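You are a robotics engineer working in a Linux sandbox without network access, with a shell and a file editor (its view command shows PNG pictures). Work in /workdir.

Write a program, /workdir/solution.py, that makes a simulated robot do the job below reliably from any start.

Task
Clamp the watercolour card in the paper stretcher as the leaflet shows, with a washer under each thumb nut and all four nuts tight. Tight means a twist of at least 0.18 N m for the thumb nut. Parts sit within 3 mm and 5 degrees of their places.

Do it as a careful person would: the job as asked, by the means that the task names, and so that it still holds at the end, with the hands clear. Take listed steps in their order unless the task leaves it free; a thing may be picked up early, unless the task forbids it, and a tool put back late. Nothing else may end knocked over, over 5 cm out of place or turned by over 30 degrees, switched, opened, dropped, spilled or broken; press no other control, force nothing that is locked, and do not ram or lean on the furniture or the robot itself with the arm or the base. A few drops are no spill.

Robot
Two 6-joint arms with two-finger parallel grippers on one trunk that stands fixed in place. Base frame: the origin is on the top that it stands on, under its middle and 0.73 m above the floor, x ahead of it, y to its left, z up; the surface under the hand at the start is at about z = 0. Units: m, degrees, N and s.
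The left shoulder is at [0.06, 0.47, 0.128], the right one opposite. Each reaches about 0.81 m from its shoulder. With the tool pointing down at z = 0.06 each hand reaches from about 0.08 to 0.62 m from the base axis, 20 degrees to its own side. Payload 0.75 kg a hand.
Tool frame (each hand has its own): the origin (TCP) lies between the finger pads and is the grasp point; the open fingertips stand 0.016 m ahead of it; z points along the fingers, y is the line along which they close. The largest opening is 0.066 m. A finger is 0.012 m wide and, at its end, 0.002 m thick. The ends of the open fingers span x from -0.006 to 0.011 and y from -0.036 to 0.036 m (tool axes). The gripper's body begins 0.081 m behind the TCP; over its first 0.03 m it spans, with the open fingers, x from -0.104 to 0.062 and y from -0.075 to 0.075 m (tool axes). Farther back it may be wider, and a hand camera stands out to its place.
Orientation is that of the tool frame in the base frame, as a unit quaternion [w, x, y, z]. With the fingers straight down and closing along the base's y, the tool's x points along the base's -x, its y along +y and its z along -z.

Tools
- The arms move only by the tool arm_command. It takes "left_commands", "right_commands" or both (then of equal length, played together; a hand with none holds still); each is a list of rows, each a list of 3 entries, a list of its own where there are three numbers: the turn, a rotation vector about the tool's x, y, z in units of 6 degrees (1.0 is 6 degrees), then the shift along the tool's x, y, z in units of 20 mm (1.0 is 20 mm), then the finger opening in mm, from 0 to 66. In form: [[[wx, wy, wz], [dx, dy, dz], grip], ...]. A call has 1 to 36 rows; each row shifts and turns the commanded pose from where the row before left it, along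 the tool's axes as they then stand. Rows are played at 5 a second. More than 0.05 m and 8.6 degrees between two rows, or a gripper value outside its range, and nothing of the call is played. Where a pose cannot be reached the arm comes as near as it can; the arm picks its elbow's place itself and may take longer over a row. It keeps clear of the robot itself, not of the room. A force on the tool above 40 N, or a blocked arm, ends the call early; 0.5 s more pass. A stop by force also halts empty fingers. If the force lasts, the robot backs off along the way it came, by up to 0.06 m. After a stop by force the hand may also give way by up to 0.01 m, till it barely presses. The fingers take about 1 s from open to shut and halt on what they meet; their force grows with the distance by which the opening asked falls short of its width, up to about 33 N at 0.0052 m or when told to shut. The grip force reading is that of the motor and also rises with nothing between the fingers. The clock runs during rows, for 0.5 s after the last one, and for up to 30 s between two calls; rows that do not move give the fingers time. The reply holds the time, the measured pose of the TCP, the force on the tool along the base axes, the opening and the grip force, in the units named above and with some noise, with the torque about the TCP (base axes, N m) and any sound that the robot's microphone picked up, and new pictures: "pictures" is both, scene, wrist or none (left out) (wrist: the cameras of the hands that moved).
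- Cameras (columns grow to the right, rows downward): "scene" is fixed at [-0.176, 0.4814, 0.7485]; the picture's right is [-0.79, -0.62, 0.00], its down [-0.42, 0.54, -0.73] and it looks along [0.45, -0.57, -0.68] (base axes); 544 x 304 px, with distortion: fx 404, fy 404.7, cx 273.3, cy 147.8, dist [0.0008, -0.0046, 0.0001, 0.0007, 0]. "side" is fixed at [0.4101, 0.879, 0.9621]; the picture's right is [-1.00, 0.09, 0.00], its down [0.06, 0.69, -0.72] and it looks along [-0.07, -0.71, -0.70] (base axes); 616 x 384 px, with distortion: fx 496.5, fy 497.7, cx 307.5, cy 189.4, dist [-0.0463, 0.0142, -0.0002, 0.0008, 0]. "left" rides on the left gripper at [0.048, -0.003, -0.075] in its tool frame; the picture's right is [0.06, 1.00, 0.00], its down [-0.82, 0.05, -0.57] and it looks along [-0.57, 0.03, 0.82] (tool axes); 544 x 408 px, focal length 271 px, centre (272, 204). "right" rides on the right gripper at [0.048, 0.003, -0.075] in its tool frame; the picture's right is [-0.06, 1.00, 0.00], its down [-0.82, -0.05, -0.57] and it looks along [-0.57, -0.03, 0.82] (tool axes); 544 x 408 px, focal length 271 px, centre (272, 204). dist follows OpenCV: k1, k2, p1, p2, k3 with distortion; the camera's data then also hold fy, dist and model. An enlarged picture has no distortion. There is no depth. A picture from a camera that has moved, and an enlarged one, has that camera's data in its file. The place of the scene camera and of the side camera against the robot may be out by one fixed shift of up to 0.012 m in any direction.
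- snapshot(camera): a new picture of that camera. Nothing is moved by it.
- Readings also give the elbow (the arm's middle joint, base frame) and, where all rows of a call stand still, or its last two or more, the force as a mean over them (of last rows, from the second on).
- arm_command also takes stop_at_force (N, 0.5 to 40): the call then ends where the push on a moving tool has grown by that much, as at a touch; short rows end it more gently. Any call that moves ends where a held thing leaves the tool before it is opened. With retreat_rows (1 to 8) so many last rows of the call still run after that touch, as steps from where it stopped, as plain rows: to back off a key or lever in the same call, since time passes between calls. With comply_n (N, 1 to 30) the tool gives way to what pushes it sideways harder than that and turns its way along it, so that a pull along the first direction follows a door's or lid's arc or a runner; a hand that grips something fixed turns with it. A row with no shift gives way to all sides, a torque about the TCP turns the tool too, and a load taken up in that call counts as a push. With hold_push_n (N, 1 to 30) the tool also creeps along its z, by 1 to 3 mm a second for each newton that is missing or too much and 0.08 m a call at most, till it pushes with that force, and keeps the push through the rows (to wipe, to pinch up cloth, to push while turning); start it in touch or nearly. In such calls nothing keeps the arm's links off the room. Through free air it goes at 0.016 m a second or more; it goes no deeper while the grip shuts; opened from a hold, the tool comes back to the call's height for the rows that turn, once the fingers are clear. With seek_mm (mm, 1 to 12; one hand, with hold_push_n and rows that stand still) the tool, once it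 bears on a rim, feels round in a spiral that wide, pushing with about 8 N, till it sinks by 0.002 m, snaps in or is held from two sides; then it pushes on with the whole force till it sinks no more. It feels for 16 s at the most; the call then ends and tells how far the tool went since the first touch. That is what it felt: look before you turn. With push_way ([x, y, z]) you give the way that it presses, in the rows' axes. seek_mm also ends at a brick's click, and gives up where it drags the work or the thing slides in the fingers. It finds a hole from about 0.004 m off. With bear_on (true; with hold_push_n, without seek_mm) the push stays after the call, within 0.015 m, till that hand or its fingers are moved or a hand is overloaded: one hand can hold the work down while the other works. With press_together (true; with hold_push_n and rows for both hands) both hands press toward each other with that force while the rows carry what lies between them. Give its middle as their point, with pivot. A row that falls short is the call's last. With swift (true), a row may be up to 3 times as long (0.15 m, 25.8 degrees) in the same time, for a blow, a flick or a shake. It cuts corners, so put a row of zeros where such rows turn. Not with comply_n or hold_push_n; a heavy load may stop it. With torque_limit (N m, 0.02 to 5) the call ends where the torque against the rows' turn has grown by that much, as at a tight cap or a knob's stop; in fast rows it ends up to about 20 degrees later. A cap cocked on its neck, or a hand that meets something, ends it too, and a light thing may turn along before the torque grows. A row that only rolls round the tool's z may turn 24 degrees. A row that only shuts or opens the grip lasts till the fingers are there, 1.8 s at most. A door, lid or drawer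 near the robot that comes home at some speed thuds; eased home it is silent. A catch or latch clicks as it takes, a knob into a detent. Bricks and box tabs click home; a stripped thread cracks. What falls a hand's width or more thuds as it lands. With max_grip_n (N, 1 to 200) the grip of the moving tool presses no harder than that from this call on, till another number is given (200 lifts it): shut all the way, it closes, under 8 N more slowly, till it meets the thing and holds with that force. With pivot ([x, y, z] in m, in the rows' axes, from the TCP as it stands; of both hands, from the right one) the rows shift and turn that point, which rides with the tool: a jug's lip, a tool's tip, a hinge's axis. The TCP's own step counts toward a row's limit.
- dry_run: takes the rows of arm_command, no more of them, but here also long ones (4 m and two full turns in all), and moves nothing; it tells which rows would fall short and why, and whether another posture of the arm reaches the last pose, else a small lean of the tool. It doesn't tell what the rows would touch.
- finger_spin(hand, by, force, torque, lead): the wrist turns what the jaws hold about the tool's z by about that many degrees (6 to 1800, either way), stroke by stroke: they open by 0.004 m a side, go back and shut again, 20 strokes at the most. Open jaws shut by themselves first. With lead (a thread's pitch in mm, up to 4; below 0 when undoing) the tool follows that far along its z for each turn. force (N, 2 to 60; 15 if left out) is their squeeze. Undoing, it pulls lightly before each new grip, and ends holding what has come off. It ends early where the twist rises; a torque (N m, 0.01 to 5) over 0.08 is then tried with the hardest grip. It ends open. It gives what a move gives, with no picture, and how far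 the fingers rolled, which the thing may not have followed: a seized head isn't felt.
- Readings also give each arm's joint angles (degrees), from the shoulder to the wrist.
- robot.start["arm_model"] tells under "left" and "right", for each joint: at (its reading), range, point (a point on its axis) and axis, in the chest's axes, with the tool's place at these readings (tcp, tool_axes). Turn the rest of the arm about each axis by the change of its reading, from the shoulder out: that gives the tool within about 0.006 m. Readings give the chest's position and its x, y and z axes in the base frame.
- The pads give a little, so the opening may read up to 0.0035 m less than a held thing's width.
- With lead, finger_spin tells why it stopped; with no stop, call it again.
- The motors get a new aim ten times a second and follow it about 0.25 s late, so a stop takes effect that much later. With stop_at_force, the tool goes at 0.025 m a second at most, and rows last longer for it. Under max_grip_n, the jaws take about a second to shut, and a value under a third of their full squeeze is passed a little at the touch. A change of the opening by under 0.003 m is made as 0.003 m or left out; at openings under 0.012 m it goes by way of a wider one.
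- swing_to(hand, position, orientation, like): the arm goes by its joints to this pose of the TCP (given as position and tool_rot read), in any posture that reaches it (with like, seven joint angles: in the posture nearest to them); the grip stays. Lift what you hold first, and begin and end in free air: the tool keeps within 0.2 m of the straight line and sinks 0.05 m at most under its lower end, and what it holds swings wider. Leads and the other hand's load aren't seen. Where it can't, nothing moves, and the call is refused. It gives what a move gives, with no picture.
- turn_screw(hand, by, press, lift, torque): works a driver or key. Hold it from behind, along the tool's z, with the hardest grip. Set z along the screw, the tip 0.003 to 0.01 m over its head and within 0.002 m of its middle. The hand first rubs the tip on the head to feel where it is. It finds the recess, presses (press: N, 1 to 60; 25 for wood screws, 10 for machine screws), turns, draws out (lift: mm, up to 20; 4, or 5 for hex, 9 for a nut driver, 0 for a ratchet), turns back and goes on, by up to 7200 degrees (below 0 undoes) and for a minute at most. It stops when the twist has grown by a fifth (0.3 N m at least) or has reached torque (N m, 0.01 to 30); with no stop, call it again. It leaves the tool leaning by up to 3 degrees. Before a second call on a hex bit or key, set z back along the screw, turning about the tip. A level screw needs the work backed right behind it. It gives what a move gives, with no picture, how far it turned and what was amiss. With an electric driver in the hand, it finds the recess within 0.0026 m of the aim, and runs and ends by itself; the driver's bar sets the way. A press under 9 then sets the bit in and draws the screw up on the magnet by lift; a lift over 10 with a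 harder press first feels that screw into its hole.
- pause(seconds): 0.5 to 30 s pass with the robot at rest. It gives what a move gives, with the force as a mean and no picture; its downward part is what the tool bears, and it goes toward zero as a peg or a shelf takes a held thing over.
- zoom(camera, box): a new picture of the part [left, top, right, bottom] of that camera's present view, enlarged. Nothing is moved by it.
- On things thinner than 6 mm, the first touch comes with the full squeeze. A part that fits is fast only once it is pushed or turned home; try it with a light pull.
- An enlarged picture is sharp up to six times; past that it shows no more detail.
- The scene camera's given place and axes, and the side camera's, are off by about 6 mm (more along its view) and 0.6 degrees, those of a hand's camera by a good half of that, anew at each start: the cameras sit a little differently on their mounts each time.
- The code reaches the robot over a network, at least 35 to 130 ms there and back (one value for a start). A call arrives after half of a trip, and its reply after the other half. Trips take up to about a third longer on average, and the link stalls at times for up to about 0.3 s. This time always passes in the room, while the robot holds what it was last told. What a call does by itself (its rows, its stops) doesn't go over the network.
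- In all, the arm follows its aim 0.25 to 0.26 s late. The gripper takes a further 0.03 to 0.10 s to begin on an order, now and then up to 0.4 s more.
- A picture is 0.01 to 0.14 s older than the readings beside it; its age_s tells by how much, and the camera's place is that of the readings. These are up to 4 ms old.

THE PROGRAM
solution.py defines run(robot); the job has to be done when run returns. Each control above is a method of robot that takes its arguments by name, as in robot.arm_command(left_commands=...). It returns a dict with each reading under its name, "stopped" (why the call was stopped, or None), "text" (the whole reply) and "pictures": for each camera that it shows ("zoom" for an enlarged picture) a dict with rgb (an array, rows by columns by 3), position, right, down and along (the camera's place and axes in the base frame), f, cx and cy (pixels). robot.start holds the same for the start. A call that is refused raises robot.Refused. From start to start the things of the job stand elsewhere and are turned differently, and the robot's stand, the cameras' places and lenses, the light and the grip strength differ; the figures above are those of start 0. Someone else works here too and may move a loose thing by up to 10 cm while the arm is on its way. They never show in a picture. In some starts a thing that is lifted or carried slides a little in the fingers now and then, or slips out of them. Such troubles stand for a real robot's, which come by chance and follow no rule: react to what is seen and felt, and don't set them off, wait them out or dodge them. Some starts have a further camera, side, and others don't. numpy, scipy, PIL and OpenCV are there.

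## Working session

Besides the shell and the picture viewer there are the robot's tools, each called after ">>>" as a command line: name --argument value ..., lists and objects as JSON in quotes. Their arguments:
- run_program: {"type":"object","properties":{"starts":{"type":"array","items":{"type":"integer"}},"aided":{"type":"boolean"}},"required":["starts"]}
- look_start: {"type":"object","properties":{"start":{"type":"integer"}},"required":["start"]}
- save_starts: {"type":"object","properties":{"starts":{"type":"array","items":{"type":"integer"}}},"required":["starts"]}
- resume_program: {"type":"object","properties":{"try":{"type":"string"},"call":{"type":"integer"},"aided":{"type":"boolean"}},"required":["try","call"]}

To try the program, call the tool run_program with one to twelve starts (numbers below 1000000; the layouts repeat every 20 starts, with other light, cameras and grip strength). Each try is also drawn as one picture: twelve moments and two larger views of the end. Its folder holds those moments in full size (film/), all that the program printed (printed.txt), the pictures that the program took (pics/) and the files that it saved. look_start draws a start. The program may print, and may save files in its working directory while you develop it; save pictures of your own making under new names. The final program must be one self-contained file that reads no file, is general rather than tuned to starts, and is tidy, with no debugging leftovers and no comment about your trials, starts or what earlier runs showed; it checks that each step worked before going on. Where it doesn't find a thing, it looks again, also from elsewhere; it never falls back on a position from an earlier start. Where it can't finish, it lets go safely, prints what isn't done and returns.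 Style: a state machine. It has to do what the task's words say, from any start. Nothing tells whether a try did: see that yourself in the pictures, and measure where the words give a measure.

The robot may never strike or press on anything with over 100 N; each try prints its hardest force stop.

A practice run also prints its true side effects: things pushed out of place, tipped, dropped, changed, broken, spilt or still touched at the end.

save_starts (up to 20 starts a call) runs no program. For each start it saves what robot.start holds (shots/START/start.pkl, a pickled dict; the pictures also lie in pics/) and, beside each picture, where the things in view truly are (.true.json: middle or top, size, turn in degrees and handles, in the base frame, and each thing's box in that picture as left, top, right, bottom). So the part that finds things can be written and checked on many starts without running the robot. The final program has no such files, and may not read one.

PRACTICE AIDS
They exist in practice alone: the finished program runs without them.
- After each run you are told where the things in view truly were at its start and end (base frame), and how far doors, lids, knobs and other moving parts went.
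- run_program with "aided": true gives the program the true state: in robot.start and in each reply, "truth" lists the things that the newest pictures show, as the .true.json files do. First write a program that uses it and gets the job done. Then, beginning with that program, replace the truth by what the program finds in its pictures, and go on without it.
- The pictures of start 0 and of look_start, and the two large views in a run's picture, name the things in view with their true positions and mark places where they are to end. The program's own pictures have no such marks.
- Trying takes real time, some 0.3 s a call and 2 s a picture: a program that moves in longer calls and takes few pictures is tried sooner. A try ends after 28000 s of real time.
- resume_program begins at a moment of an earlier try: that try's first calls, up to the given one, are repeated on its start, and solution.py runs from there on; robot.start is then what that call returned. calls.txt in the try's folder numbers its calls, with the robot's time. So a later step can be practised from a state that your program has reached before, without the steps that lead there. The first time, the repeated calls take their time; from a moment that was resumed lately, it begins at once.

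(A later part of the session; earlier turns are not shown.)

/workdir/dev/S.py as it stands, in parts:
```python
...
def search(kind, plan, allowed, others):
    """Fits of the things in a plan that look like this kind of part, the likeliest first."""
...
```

```bash
cd /workdir/dev; grep -h "TIGHTEN\|stance\|stroke\|pull" ../runs/034_start219/out.txt | sed 's/ \+/ /g; s/stopped in row/row/; s/(.*hand).*gap/gap/' | cut -c1-200
```

```text
[407 t=1018 r=855 c=113] TIGHTEN 
 stance right cost 0 lean 0
 stroke gap 23.4 [-3.2 -2.4 1.1] 0.07 0.09 TRUE err [-0. -1.7 10.4] tilt 180/0 [0.442, -0.221, 0.072] #418
 stroke gap 25.0 [-1.1 -2. 0.6] 0.11 0.07 TRUE err [-0.4 -1.6 13.7] tilt 179/0 [0.441, -0.222, 0.069] #426
 stroke gap 23.4 [-5.3 -4.1 -0.8] 0.06 0.04 TRUE err [-0.1 -1. 13.1] tilt 180/0 [0.441, -0.222, 0.068] #434
 stroke gap 23.4 [-2.3 -3.7 -0.2] 0.13 0.04 TRUE err [ 0.6 -0.4 11.9] tilt 180/0 [0.439, -0.223, 0.068] #442
 stroke gap 25.1 [-3.2 -2. 0.1] 0.10 0.05 TRUE err [-0.2 -1.5 12.7] tilt 179/0 [0.44, -0.223, 0.067] #450
 stroke gap 23.4 [-1. -1.4 -0.5] 0.11 0.02 TRUE err [-0.3 -1.7 10.7] tilt 180/0 [0.441, -0.222, 0.066] #459
 stroke gap 25.1 [-2.4 -2. 0.1] 0.14 0.07 TRUE err [ 0. -0.8 13.6] tilt 179/0 [0.44, -0.223, 0.065] #467
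 stroke gap 23.4 [-0.9 -1.3 0.7] 0.12 0.03 TRUE err [ 0.3 -1.2 12.3] tilt 180/0 [0.44, -0.222, 0.064] #475
 stroke row 17 gap 23.5 [0.8 1.6 0.4] -0.18 0.06 TRUE err [ 0.5 -0.1 10.9] tilt 180/0 [0.44, -0.223, 0.064] #484
 pull [0. 0.13 0.18 0.25 0.29 0.33] friction 0.05 [ 0.09 -0.89 0.19] gap 23.7 TRUE err [ 1.8 0.5 12.2] tilt 180/0 [0.44, -0.223, 0.064] #496
[528 t=1285 r=1089 c=121] TIGHTEN 
 stance left cost 0 lean 0
 stroke gap 25.1 [ 0. 0. -0.4] 0.09 0.05 TRUE err [-1. 0.1 13.7] tilt 179/0 [0.278, 0.006, 0.069] #537
 stroke gap 23.4 [ 0.8 -2.1 1.8] 0.08 0.03 TRUE err [-3. 0.9 10.4] tilt 179/0 [0.279, 0.008, 0.068] #546
 stroke gap 25.0 [-2.5 3.9 -0.8] 0.07 0.09 TRUE err [-2.9 0.8 13.3] tilt 179/0 [0.279, 0.008, 0.067] #556
 stroke gap 23.4 [-1.8 3. -0.1] 0.07 0.07 TRUE err [-2.5 0.5 13.8] tilt 180/0 [0.279, 0.008, 0.067] #564
 stroke gap 25.0 [-2.9 3.8 -0.1] 0.09 0.07 TRUE err [-1.7 0.3 14.7] tilt 180/0 [0.279, 0.008, 0.066] #572
 stroke gap 23.4 [-0.6 2.2 0.6] 0.13 0.06 TRUE err [-0.1 -0.7 14.4] tilt 180/0 [0.279, 0.008, 0.065] #585
 stroke gap 23.7 [-2.4 6.9 -0.5] 0.01 0.07 TRUE err [-0.6 0.2 14.1] tilt 180/0 [0.279, 0.007, 0.064] #594
 stroke row 19 gap 23.7 [-0.4 1.6 -0.7] -0.20 0.06 TRUE err [-1.1 0.5 12. ] tilt 179/0 [0.279, 0.008, 0.064] #603
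 pull [0. 0.21 0.22 0.23 0.2 0.22 0.21 0.21] friction 0.07 [-1.81 -3.39 0.1 ] gap 25.0 TRUE err [-0.5 -7.7 14.5] tilt 179/0 [0.279, 0.008, 0.064] #620
 pull [ 0. 0.15 0.11 0.04 -0.01 -0.04 -0.1 0.23 0.22 0.24 0.21] friction 0.07 [-2.43 -2.93 0.33] gap 24.4 TRUE err [ 0.1 -6.3 12.5] tilt 179/0 [0.279, 0.008, 0.064] #639
 pull [ 0. 0.14 0.18 0.17 0.08 0.04 -0.01 -0.01 -0.03 0.21 0.26 0.22 0.22 0.17 0.14 0.11 0.07 0.05 -0.04 -0.09 0.01] friction 0.07 [-3.2 -0.44 0.01] gap 23.4 TRUE err [-1.9 -2.1 11.9] tilt 180/0 [0.27
 pull [ 0. 0.22 0.22 0.22 0.17 0.14 0.15 0.08 0.04 -0.01 0.01 -0.15 0.17] friction 0.07 [-3.08 -1.64 0.61] gap 23.3 TRUE err [-3. -4.4 13.6] tilt 180/0 [0.279, 0.008, 0.064] #684
 pull [ 0. 0.22 0.26 0.17 0.21 0.14 0.11 0.08 0.04 0.01 -0.04 0.14] friction 0.07 [-3.37 -1.93 0.01] gap 23.3 TRUE err [-3.3 -4.9 11.7] tilt 180/0 [0.279, 0.008, 0.064] #702
 pull [0. 0.32 0.29] friction 0.07 [-0.63 0.88 -0.09] gap 23.9 TRUE err [-0.5 -1.1 11.3] tilt 179/0 [0.279, 0.008, 0.064] #712
[739 t=1682 r=1461 c=130] TIGHTEN 
 stance left cost 38 lean 13
 stroke gap 23.9 [ 3.8 -5.7 0.7] 0.07 0.08 TRUE err [-1.5 2.5 10.4] tilt 167/0 [0.442, 0.005, 0.069] #749
 stroke gap 24.4 [-2.4 1.7 -0.9] 0.10 0.07 TRUE err [-1.2 2.9 14.5] tilt 167/0 [0.442, 0.005, 0.068] #758
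 stroke gap 23.8 [-1. 0.7 -0.4] 0.06 0.08 TRUE err [-3.4 2.8 8.1] tilt 168/0 [0.441, 0.006, 0.068] #767
 stroke gap 24.3 [-2.4 1.4 0.1] 0.10 0.06 TRUE err [-2.7 3.1 13.3] tilt 167/0 [0.441, 0.006, 0.067] #775
 stroke gap 24.1 [-4. 4.8 0.4] 0.08 0.10 TRUE err [-1.8 2.8 11.4] tilt 167/0 [0.441, 0.006, 0.066] #789
 stroke gap 24.1 [-2.9 3.8 -0.2] 0.08 0.02 TRUE err [-3.3 2.2 11. ] tilt 168/0 [0.441, 0.007, 0.065] #798
 stroke gap 24.1 [-3.7 3.3 -0.1] 0.08 0.09 TRUE err [-2.7 1.9 10.3] tilt 167/0 [0.441, 0.007, 0.065] #807
 stroke row 26 gap 24.4 [ 6.1 -7.4 2. ] -0.08 0.09 TRUE err [-1.1 2.1 10.4] tilt 167/0 [0.441, 0.007, 0.064] #818
 pull [ 0. 0.19 0.13 0.14 0.18 0.12 0.08 0.11 0.04 -0.06 0. -0.09 -0.02 0.19 0.18 0.17 0.11] friction 0.08 [-2.47 -1.24 -2.44] gap 25.6 TRUE err [-2.5 -1. 11. ] tilt 167/0 [0.441, 0.007, 0.064] #842
 pull [ 0. 0.08 0.06 0.06 0.05 -0.03 -0.09 -0.08 0.1 0.18 0.2 0.16 0.11 0.15 -0.01 -0.03] friction 0.08 [ 2.63 3.63 -0.92] gap 24.7 TRUE err [-0. 6.1 9.9] tilt 168/0 [0.442, 0.006, 0.064] #864
 pull [ 0. 0. -0.06 -0.08 0.03 0.1 0.14 0.15 0.13 0.13 0.13 0.09 0.03 -0.02 -0.03] friction 0.08 [-2.73 -2.41 -0.33] gap 24.8 TRUE err [-1.5 -2.4 12.8] tilt 167/0 [0.441, 0.007, 0.064] #885
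 pull [ 0. -0.12 0.11 0.24 0.13 0.12 0.16 0.08 0.08 0.04 0.01 -0.03 -0.08] friction 0.08 [-2.96 -1.33 -1.34] gap 24.7 TRUE err [-1.7 -2. 11.5] tilt 167/0 [0.441, 0.007, 0.064] #905
 pull [ 0. 0.02 0.07 0.2 0.16 0.17 0.15 0.11 0.08 0.03 -0.07 -0.05 -0.08 -0.01 0.23 0.23 0.18 0.2 0.15] friction 0.08 [-1.09 2.75 -1.91] gap 25.7 TRUE err [-1.2 4. 10.8] tilt 168/0 [0.441, 0.006, 0.06
 pull [ 0. 0.12 0. 0.05 -0.03 -0.05 -0.07 0.17 0.21 0.17 0.18 0.19 0.12] friction 0.08 [-3.17 -1.46 -0.63] gap 25.5 TRUE err [-1.1 0.3 15.4] tilt 167/0 [0.441, 0.006, 0.064] #949
 pull [ 0. 0.1 0.02 -0.01 -0.03 -0.11 0.06 0.23 0.23 0.17 0.13 0.13 0.06 0.06 0.05 -0.03 -0.04 -0.07 0.09 0.24 0.23] friction 0.08 [-2.64 0.62 -0.76] gap 25.2 TRUE err [-2.8 2.3 12.3] tilt 168/0 [0.44
 pull [ 0. 0.16 0.15 0.1 0.04 0.03 -0.03 -0.05 -0.07 0.08 0.23 0.2 ] friction 0.08 [-2.94 -2.34 -0.62] gap 25.2 TRUE err [-4. -2.5 13.4] tilt 167/0 [0.442, 0.006, 0.064] #994
 pull [ 0. 0.19 0.13 0.08 0.1 0.03 0.07 -0.04 -0.1 -0.02 0.26 0.24 0.25 0.2 0.17 0.13 -0.06] friction 0.08 [ 1.9 4.29 -0.7 ] gap 25.6 TRUE err [-0.4 5. 12.7] tilt 167/0 [0.443, 0.006, 0.064] #1016
[1056 t=2250 r=2031 c=143] TIGHTEN 
 stance right cost 0 lean 0
 stroke gap 23.5 [-0.7 -0.9 2. ] 0.08 0.05 TRUE err [ 0.1 -3. 11.2] tilt 179/0 [0.276, -0.221, 0.069] #1065
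 stroke gap 23.4 [-0.8 -2.2 -0.4] 0.10 0.04 TRUE err [ 0.6 -0.8 12.1] tilt 180/0 [0.276, -0.221, 0.068] #1074
 stroke gap 25.0 [-1.9 -2. 0. ] 0.10 0.03 TRUE err [ 0.4 -1.7 10.1] tilt 180/0 [0.276, -0.221, 0.068] #1082
 stroke gap 23.4 [ 0. -0.5 1.7] 0.12 0.09 TRUE err [ 0.4 -1.3 9.7] tilt 180/0 [0.276, -0.221, 0.067] #1090
 stroke gap 25.0 [-1.6 -2.6 0.3] 0.11 0.10 TRUE err [ 0.3 -2.1 10.5] tilt 180/0 [0.276, -0.221, 0.066] #1098
 stroke gap 23.4 [-0.8 -0.5 -0.1] 0.10 0.08 TRUE err [ 0.4 -1.7 10.1] tilt 179/0 [0.276, -0.221, 0.065] #1106
 stroke gap 25.1 [-1.7 -2. 0.1] 0.12 0.07 TRUE err [ 0.5 -1.3 12.4] tilt 180/0 [0.276, -0.221, 0.064] #1115
 stroke row 17 gap 23.8 [-0.2 -0.3 -0.2] 0.07 0.10 TRUE err [ 2. -0.2 10.7] tilt 180/0 [0.276, -0.221, 0.064] #1124
 pull [ 0. 0.17 0.17 0.17 0.16 0.12 0.12 0.13 0.11 0. 0.04 -0.03 -0.05 0.11 0.21 0.18 0.17 0.14 0.17 0.16 0.1 ] friction 0.08 [ 1.7 -2.19 0.35] gap 25.1 TRUE err [ 2.8 -1. 11.9] tilt 179/0 [0.276, -0.
 pull [ 0. 0.1 0.04 0. -0.05 0.12 0.26 0.21 0.18 0.17 0.1 0.07 0.05 0.04 0. -0.05 -0.07 0.2 0.21 0.21 0.16] friction 0.08 [ 2.8 -1.78 0.45] gap 24.6 TRUE err [ 3.6 -0.4 12.7] tilt 180/0 [0.276, -0.221
 pull [ 0. 0.1 0.13 0.03 0.11 0.07 0.03 -0.07 0.07 0.21 0.2 0.22 0.17 0.14 0.11 0.1 0.01 0.05 -0.03 -0.11 0.11] friction 0.08 [ 0.88 -3.57 -0.13] gap 23.4 TRUE err [ 3.3 -2.9 12.2] tilt 179/0 [0.276, 
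 pull [ 0. 0.24 0.22 0.2 0.17 0.18 0.14 0.07 0.02 -0.03 -0.03 0.03 0.2 0.23] friction 0.08 [ 3.1 -2.49 0.23] gap 23.7 TRUE err [ 6.3 -0.7 12.2] tilt 179/0 [0.275, -0.22, 0.064] #1230
 pull [ 0. 0.18 0.16 0.2 0.13 0.11 0.1 0.07 0. -0.05 0.12 0.29 0.21] friction 0.08 [ 3.39 -1.81 0.42] gap 23.9 TRUE err [ 6.5 -0.7 10.9] tilt 180/0 [0.275, -0.22, 0.064] #1248
 pull [ 0. 0.21 0.18 0.15 0.1 0.14 0.03 -0.01 -0.06 0.07 0.22 0.26 0.24 0.18 0.15 0.17] friction 0.08 [ 1.71 -3.24 0.58] gap 25.1 TRUE err [ 4.8 -1.7 12.7] tilt 180/0 [0.275, -0.22, 0.064] #1270
 stance right cost 0 lean 0
 stance left cost 0 lean 0
 stance right cost 0 lean 0
 stance left cost 38 lean 13
```

```bash
cd /workdir && cmp solution.py dev/final_033.py && echo same && wc -l solution.py dev/src/* && cat dev/src/85_nuts.py
```

```text
same
  2584 solution.py
    65 dev/src/00_head.py
   100 dev/src/10_geometry.py
   204 dev/src/20_shapes.py
   258 dev/src/30_vision.py
   137 dev/src/40_kinematics.py
   238 dev/src/50_arm.py
    39 dev/src/55_room.py
   111 dev/src/58_parts.py
   139 dev/src/60_finding.py
   224 dev/src/70_cell.py
   240 dev/src/72_eyes.py
   196 dev/src/75_plan.py
   230 dev/src/80_hands.py
   128 dev/src/82_card.py
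   116 dev/src/85_nuts.py
   194 dev/src/90_job.py
  5203 total
# ---------------------------------------------------------------- turning the nuts

class Tightener:
    """Turns a nut down its stud with the last joint, stroke by stroke, and measures the twist at the end.

    That joint's axis passes close to one edge of the pads, where they squeeze a nut out. So the
    hand is centred by sight for each stroke. For the last pull the nut is taken in mid-pad, and
    by the flats on which the last stroke had it.
    """

    LEAN_COST = 2.6
    OPENING = 0.037
    DEPTH = 0.0115
    CLEAR = 0.016
    GRABS = 5
    STROKE = 290
    STROKES = 18
    BEARING = 0.004
    PULLS = 3
    SQUEEZE = 18
    SNUG = 0.12
    AIM = 0.28
    ENOUGH = 0.235

    def __init__(self, cell, lookout):
        self.cell, self.lookout = cell, lookout

    def around(self, nut, axes, offset=0.0):
        """The tool's pose with these axes that has the nut between the fingers."""
        return pose(nut.place[:3, 3], axes) @ pose((-offset, 0, -self.DEPTH))

    def stance(self, nut):
        """The arm that stands best over a nut, and its tool's pose there; far out it has to lean."""
        options = []
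        for arm, lean in product(self.cell.arms, range(16)):
            tool = self.around(nut, leaning(heading(nut.place[:3, 3] - arm.chain.shoulder), -lean))
            options.append((arm.strain(np.array([tool, tool @ pose(-HOVER * UP)])).max() + self.LEAN_COST * lean, arm, tool))
        cost, arm, tool = cheapest(options)
        say('   stance', arm.name, 'cost %.0f lean %.0f' % (cost, angle_between(tool[:3, 2], -UP)))
        if cost == np.inf:
            raise Trouble("neither hand can turn a thumb nut")
        return arm, tool

    def grab(self, arm, nut, axis, offset, squeeze):
        """Brings the open hand down round the nut and shuts it; again, if the arm has settled elsewhere."""
        marks = np.array([self.DEPTH * UP])
        for _ in range(self.GRABS):
            self.lookout.follow_nut(arm, nut)
            tool = self.around(nut, swing(arm.tool[:3, 2], axis) @ arm.tool[:3, :3], offset)
            _, beside, below = apply(inverse(arm.tool), nut.place[:3, 3])
            if abs(beside) > 0.0035 and below > 0.02:
                arm.settle(tool @ pose(-0.02 * UP), marks, 0.002, 0.003)
            arm.settle(tool, marks, 0.0011, 0.0025)
            say('      centred', 1000 * apply(inverse(arm.tool), nut.place[:3, 3]), arm.force, arm.robot.n)
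            arm.relax(rest=0)
            arm.set_fingers(0.0, squeeze)
            miss = apply(inverse(arm.tool), nut.place[:3, 3]) - (offset, 0, self.DEPTH)
            say('      shut', 1000 * miss, 'gap %.1f' % (1000 * arm.gap))
            if abs(arm.gap - 2 * NUT_RADIUS) < 0.004 and (np.abs(miss) < (0.0025, 0.004, 0.004)).all():
                return
            arm.set_fingers(self.OPENING, look=True)
        raise Trouble("the fingers missed a thumb nut")

    def wind_back(self, arm, degrees):
        """Turns the open hand back above the nut. Returns the joint's own friction."""
        if arm.roll(-degrees, 23.9, rest=2, look=True):
            raise Trouble("the fingers caught on something")
        return abs(arm.torque[2])

    def pull(self, arm, friction):
        """Turns on in short steps till the twist is reached, or the pads slip. Returns the twist."""
        start, twists = arm.tool[:3, 3], [0.0]
        for step in range(20):
            stopped = arm.roll(4, 4, rest=3)
            twists.append(arm.torque[2] - friction)
            twist, slip = sorted(twists)[-2], np.linalg.norm(arm.tool[:3, 3] - start)
            if stopped or twist > self.AIM or slip > 0.0035 or (step > 10 and twist < self.SNUG):
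                break
        say('   pull', np.array(twists), 'friction %.2f' % friction, 1000 * (arm.tool[:3, 3] - start), 'gap %.1f' % (1000 * arm.gap), true(arm, part=Part(NUT, None), place=arm.tool))
        return twist

    def stroke(self, arm, nut):
        """Turns the held nut on. Returns whether it is snug.

        Strokes would walk the base over its cleats, so the hand bears toward where the stud stood at first.
        """
        astray = (nut.place[:3, 3] - apply(self.cell.home, STUDS[nut.seat])) * (1, 1, 0)
        arm.bear(-astray / max(1, np.linalg.norm(astray) / self.BEARING))
        return bool(arm.roll(self.STROKE, 12, torque_limit=self.SNUG))

    def tighten(self, nut):
        arm, tool = self.stance(nut)
        arm.opening, axis = self.OPENING, tool[:3, 2]
        self.cell.travel(arm, arm.reach(tool @ pose(-HOVER * UP)), rest=0)
        frictions, pulls, snug = [], [], False
        for _ in range(self.STROKES):
            roll = np.degrees(arm.joints[5])
            if snug:
                self.wind_back(arm, 45 * round((roll + 10) / 45))
                self.grab(arm, nut, axis, TIP_MIDDLE, FULL_SQUEEZE)
                pulls.append(self.pull(arm, np.median(frictions)))
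                nut.tight = max(pulls) > (self.AIM if len(pulls) < self.PULLS else self.ENOUGH)
                snug = pulls[-1] > self.SNUG
            else:
                frictions.append(self.wind_back(arm, roll + self.STROKE / 2))
                self.grab(arm, nut, axis, 0.0013, self.SQUEEZE)
                snug = self.stroke(arm, nut)
                say('   stroke', (arm.reply['stopped'] or '')[:60], 'gap %.1f' % (1000 * arm.gap), arm.force, '%.2f %.2f' % (arm.torque[2], frictions[-1]), true(arm, part=nut, place=arm.tool))
            nut.turned = True
            arm.set_fingers(self.OPENING)
            arm.rise(-(HOVER if nut.tight else self.CLEAR) * axis, rest=0)
            if nut.tight:
                return
        raise Trouble("a thumb nut does not get tight")
```

```bash
cd /workdir && cat dev/src/90_job.py
```

```text
# ---------------------------------------------------------------- the job

class Job:
    """The state machine. Each state is a method that returns the next one; trouble leads to recover."""

    STEPS = 400
    SETBACKS = 30
    SETBACKS_PER_PART = 8
    SURVEYS = 6

    def __init__(self, robot):
        self.robot = robot
        self.cell = Cell(robot)
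        self.lookout = Lookout(self.cell)
        self.planner = Planner(self.cell)
        self.hands = Handler(self.cell, self.lookout, self.planner)
        self.cards = CardHandler(self.cell, self.lookout)
        self.tightener = Tightener(self.cell, self.lookout)
        self.views, self.calibrated = [], []
        self.part = self.move = self.trouble = self.failed = None
        self.setbacks = self.surveys = 0

    def run(self, state):
        for _ in range(self.STEPS):
            say(enter(self, state))
            try:
                state = state()
            except (Trouble, self.robot.Refused) as trouble:
                say('TROUBLE', trouble)
                self.trouble, self.failed, self.setbacks = trouble, state, self.setbacks + 1
                state = self.recover if self.setbacks < self.SETBACKS else None
            if state is None:
                break
        self.finish()

    def locate(self):
        """Finds the stretcher's base; after a failure, the hands look from elsewhere as well."""
        cell, pictures = self.cell, self.robot.start["pictures"]
        views = [View(pictures[name], white_gains(pictures[name]["rgb"])) for name in ("scene", "side") if name in pictures]
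        for arm in cell.arms:
            if self.setbacks:
                spot = np.r_[cell.chance.uniform((0.25, -0.15), (0.45, 0.1)), 0]
                joints = cell.viewpoint(arm, spot[None], 0.4)
                cell.travel(arm, arm.joints if joints is None else joints, look=True)
            views.append(arm.view())
        base = find_base(views)
        if base is None:
            raise Trouble("the stretcher's base was not found")
        cell.home, cell.room = base, surroundings(base, [arm.chain.shoulder for arm in cell.arms])
        cell.right.chain.wall = base[1, 3] - WALL
        cell.place_base(base)
        return self.calibrate

    def calibrate(self):
        for arm in self.cell.arms:
            if arm not in self.calibrated:
                self.views += [arm.view(shot) for shot in self.cell.calibrate(arm)]
                say('   calibrated', arm.name, np.array([arm.calibration.miss(s) for s in arm.sightings]))
                self.calibrated.append(arm)
        return self.survey

    def survey(self):
        self.surveys += 1
        self.lookout.survey(self.views)
        self.views = []
        return self.choose

    def choose(self):
        """Picks the next part in the leaflet's order; one that is already on the base comes first."""
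        cell = self.cell
        for kind in KINDS:
            if self.lookout.missing(kind):
                self.trouble = f"a {kind.name} was not found"
                return self.survey if self.surveys < self.SURVEYS else None
            waiting = [part for part in cell.parts if part.kind is kind and not part.done]
            if waiting:
                self.part = min(waiting, key=lambda part: (not cell.on_base(part), part.setbacks, abs(part.place[1, 3])))
                cell.restless = 8 * max(0, self.part.setbacks - 1)
                if self.part.setbacks > self.SETBACKS_PER_PART:
                    return None
                return self.inspect if self.part.seat is None else self.verify
        return None

    def nearer_arm(self):
        return self.cell.left if self.part.place[1, 3] > 0 else self.cell.right

    def inspect(self):
        self.lookout.inspect(self.nearer_arm(), self.part)
        self.part.seat = self.cell.seat_under(self.part)
        return self.plan if self.part.seat is None else self.verify

    def plan(self):
        self.move = (self.cards if self.part.kind is CARD else self.planner).plan(self.part)
        if self.move is None:
            if self.cell.holder(self.part):
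                raise Trouble(f"the other hand cannot take the {self.part.kind.name} over")
            return self.shove
        say('   move', self.move.arm.name, 'cost %.0f' % self.move.cost, 'seat', self.move.seat, 'pitch %.0f' % angle_between(self.move.grip.place[:3, 2], -UP), self.move.grip.place[:3, 3] * 1000, self.move.goal[:3, 3] * 1000)
        return self.take

    def shove(self):
        self.part.setbacks += 1
        self.hands.drag(self.part, self.planner.clearings(self.part))
        return self.choose

    def take(self):
        (self.cards if self.part.kind is CARD else self.hands).take(self.part, self.move)
        return self.seat if self.move.seat is not None else self.hold_out if self.move.aloft else self.put_down

    def hold_out(self):
        arm = self.move.arm
        self.cell.travel(arm, arm.reach(self.move.goal @ inverse(arm.grip)), look=True, rest=2)
        arm.relax(look=True)
        self.lookout.check_grip(arm)
        return self.plan

    def put_down(self):
        self.hands.put_down(self.move.arm, self.move.goal)
        self.part.setbacks += 0.5
        return self.inspect

    def seat(self):
        if self.part.kind is CARD:
            self.cards.lay(self.move)
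        else:
            self.hands.thread_on(self.move.arm, self.move.seat)
        self.part.seat = self.move.seat
        return self.verify

    def verify(self):
        """Looks whether the part is home. A nut that is on its thread keeps its seat in any case."""
        part, loose = self.part, self.part.kind is NUT and not self.part.tight
        miss = self.lookout.seat_miss(self.nearer_arm(), part)
        if miss is not None and part.kind is CARD:
            if np.abs(miss[:, :2]).max() > 0.0026 or np.linalg.norm(miss.mean(0)[:2]) > 0.0011 + 0.00015 * part.setbacks:
                return self.nudge
        elif miss is None or miss[:, 2].max() > SEATED + loose * THREAD_LENGTH:
            part.seat, part.tight = part.seat if part.turned else None, False
            raise Trouble(f"the {part.kind.name} is not " + ("at its place" if miss is None else "all the way down"))
        part.done = not loose
        return self.tighten if loose else self.choose

    def nudge(self):
        self.part.setbacks += 1
        self.hands.drag(self.part, [(0, self.cell.seat_place(self.part, 0), 0)])
        return self.choose

    def tighten(self):
        self.tightener.tighten(self.part)
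        return self.verify

    def recover(self):
        """Frees the hands, then goes on from the last sound state."""
        if self.part:
            self.part.setbacks += 1
        for arm in self.cell.arms:
            self.free(arm)
        if len(self.calibrated) == len(self.cell.arms):
            return self.relocate if self.failed in (self.seat, self.verify, self.nudge, self.tighten) else self.choose
        self.cell.restless = 8 * self.setbacks
        return None if self.setbacks > self.SURVEYS else self.calibrate if self.calibrated else self.locate

    def relocate(self):
        self.lookout.refind_base(self.nearer_arm())
        return self.choose

    def free(self, arm):
        """Lays down what a hand still holds, and lifts the hand."""
        if not arm.anchored:
            arm.anchor()
        if arm.part and arm.gap < arm.width - 0.004:
            arm.lose()
        if not arm.part:
            return self.hands.withdraw(arm)
        try:
            self.cards.lay(self.move, insist=True) if arm.part.kind is CARD else self.hands.lay_aside(arm)
        except Trouble:
            self.hands.let_down(arm) if arm.part else self.hands.withdraw(arm)

    def finish(self):
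        """Takes the hands clear, and tells what is left undone."""
        for step, arm in product((self.free, self.cell.park), self.cell.arms):
            with suppress(Trouble, self.robot.Refused):
                step(arm)
        undone = {kind.name: len(kind.seats) - sum(part.done for part in self.cell.parts if part.kind is kind) for kind in KINDS}
        if any(undone.values()):
            print("Not done:", ", ".join(f"{count} x {name}" for name, count in undone.items() if count), f"({self.trouble})")
        else:
            print("The card is clamped, and all four thumb nuts are tight.")


def run(robot):
    job = Job(robot)
    job.run(job.locate)
```

```bash
cd /workdir && for d in runs/034_start*; do echo "== $d"; python3 - "$d" <<'EOF'
import sys,re
t=open(sys.argv[1]+'/out.txt').read()
# join wrapped lines
t=re.sub(r'\n\s+(?=[-0-9\.])',' ',t)
out=[];cur=[]
for l in t.split('\n'):
    if 'stance' in l:
        if cur: out.append(cur)
        cur=[l.strip().split('stance')[1].strip()]
    elif '   pull' in l:
        m=re.search(r'\[([^\]]*)\]',l)
        v=sorted(float(x) for x in m.group(1).split())
        cur.append('%.2f'%v[-2])
    elif '   stroke' in l:
        cur.append('s')
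out.append(cur)
for c in out: print('  ',' '.join(c))
EOF
done
```

```text
== runs/034_start201
   left cost 0 lean 0 s s s s s s s s 0.29
   right cost 0 lean 0 s s s s s s s s 0.31
   left cost 35 lean 12 s s s s s s s s s 0.21 0.25 0.24
   right cost 0 lean 0 s s s s s s s s 0.28 0.28 0.29
   right cost 0 lean 0
   left cost 0 lean 0
   left cost 35 lean 11
   right cost 0 lean 0
== runs/034_start203
   right cost 0 lean 0 s s s s s s s s 0.32
   left cost 0 lean 0 s s s s s s s s 0.41
   left cost 14 lean 3 s s s s s s s s 0.30
   right cost 0 lean 0 s s s s s s s s s s s s 0.30
   right cost 0 lean 0
   left cost 0 lean 0
   left cost 13 lean 3
   right cost 0 lean 0
== runs/034_start205
   right cost 0 lean 0 s s s s s s s s 0.29
   right cost 0 lean 0 s s s s s s s s 0.34
   right cost 0 lean 0 s s s s s s s s 0.29
   left cost 40 lean 13 s s s s s s s s 0.31
   right cost 0 lean 0
   right cost 0 lean 0
   right cost 0 lean 0
   left cost 36 lean 12
== runs/034_start207
   right cost 0 lean 0 s s s s s s s s 0.29
   right cost 0 lean 0 s s s s s s s s 0.31
   left cost 0 lean 0 s s s s s s s s s s 0.31
   left cost 15 lean 4 s s s s s s s s 0.30
   left cost 0 lean 0
   right cost 0 lean 0
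   right cost 0 lean 0
   left cost 12 lean 3
== runs/034_start209
   left cost 0 lean 0 s s s s s s s s 0.32
   right cost 0 lean 0 s s s s s s s s 0.30
   left cost 36 lean 12 s s s s s s s s s s 0.31
   right cost 0 lean 0 s s s s s s s s 0.30
   left cost 33 lean 11
   right cost 0 lean 0
   left cost 0 lean 0
   right cost 0 lean 0
== runs/034_start211
   right cost 0 lean 0 s s s s s s s s 0.29
   right cost 0 lean 0 s s s s s s s s 0.30
   right cost 0 lean 0 s s s s s s s s s 0.33
   right cost 37 lean 12 s s s s s s s s 0.31
   right cost 0 lean 0
   right cost 0 lean 0
   right cost 0 lean 0
   right cost 36 lean 12
== runs/034_start214
   left cost 0 lean 0 s s s s s s s s 0.39
   left cost 16 lean 4 s s s s s s s s s s 0.33
   right cost 0 lean 0 s s s s s s s s 0.30
   right cost 0 lean 0 s s s s s s s s 0.31
   left cost 0 lean 0
   right cost 0 lean 0
   left cost 17 lean 4
   right cost 0 lean 0
== runs/034_start215
   left cost 0 lean 0 s s s s s s s s 0.28
   left cost 15 lean 4 s s s s s s s s 0.34
   right cost 0 lean 0 s s s s s s s s s s 0.29
   right cost 0 lean 0 s s s s s s s s 0.33
   left cost 16 lean 4
   left cost 0 lean 0
   right cost 0 lean 0
   right cost 0 lean 0
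== runs/034_start216
   left cost 0 lean 0 s s s s s s s s 0.30
   left cost 14 lean 4 s s s s s s s s 0.27 0.27 0.28
   right cost 0 lean 0 s s s s s s s s 0.30
   right cost 0 lean 0 s s s s s s s s 0.26 0.34
   right cost 0 lean 0
   left cost 15 lean 4
   right cost 0 lean 0
   left cost 0 lean 0
== runs/034_start219
   right cost 0 lean 0 s s s s s s s s s 0.29
   left cost 0 lean 0 s s s s s s s s 0.22 0.23 0.22 0.22 0.22 0.29
   left cost 38 lean 13 s s s s s s s s 0.19 0.18 0.14 0.16 0.23 0.19 0.23 0.20 0.25
   right cost 0 lean 0 s s s s s s s s 0.18 0.21 0.21 0.23 0.21 0.24
   right cost 0 lean 0
   left cost 0 lean 0
   right cost 0 lean 0
   left cost 38 lean 13
```

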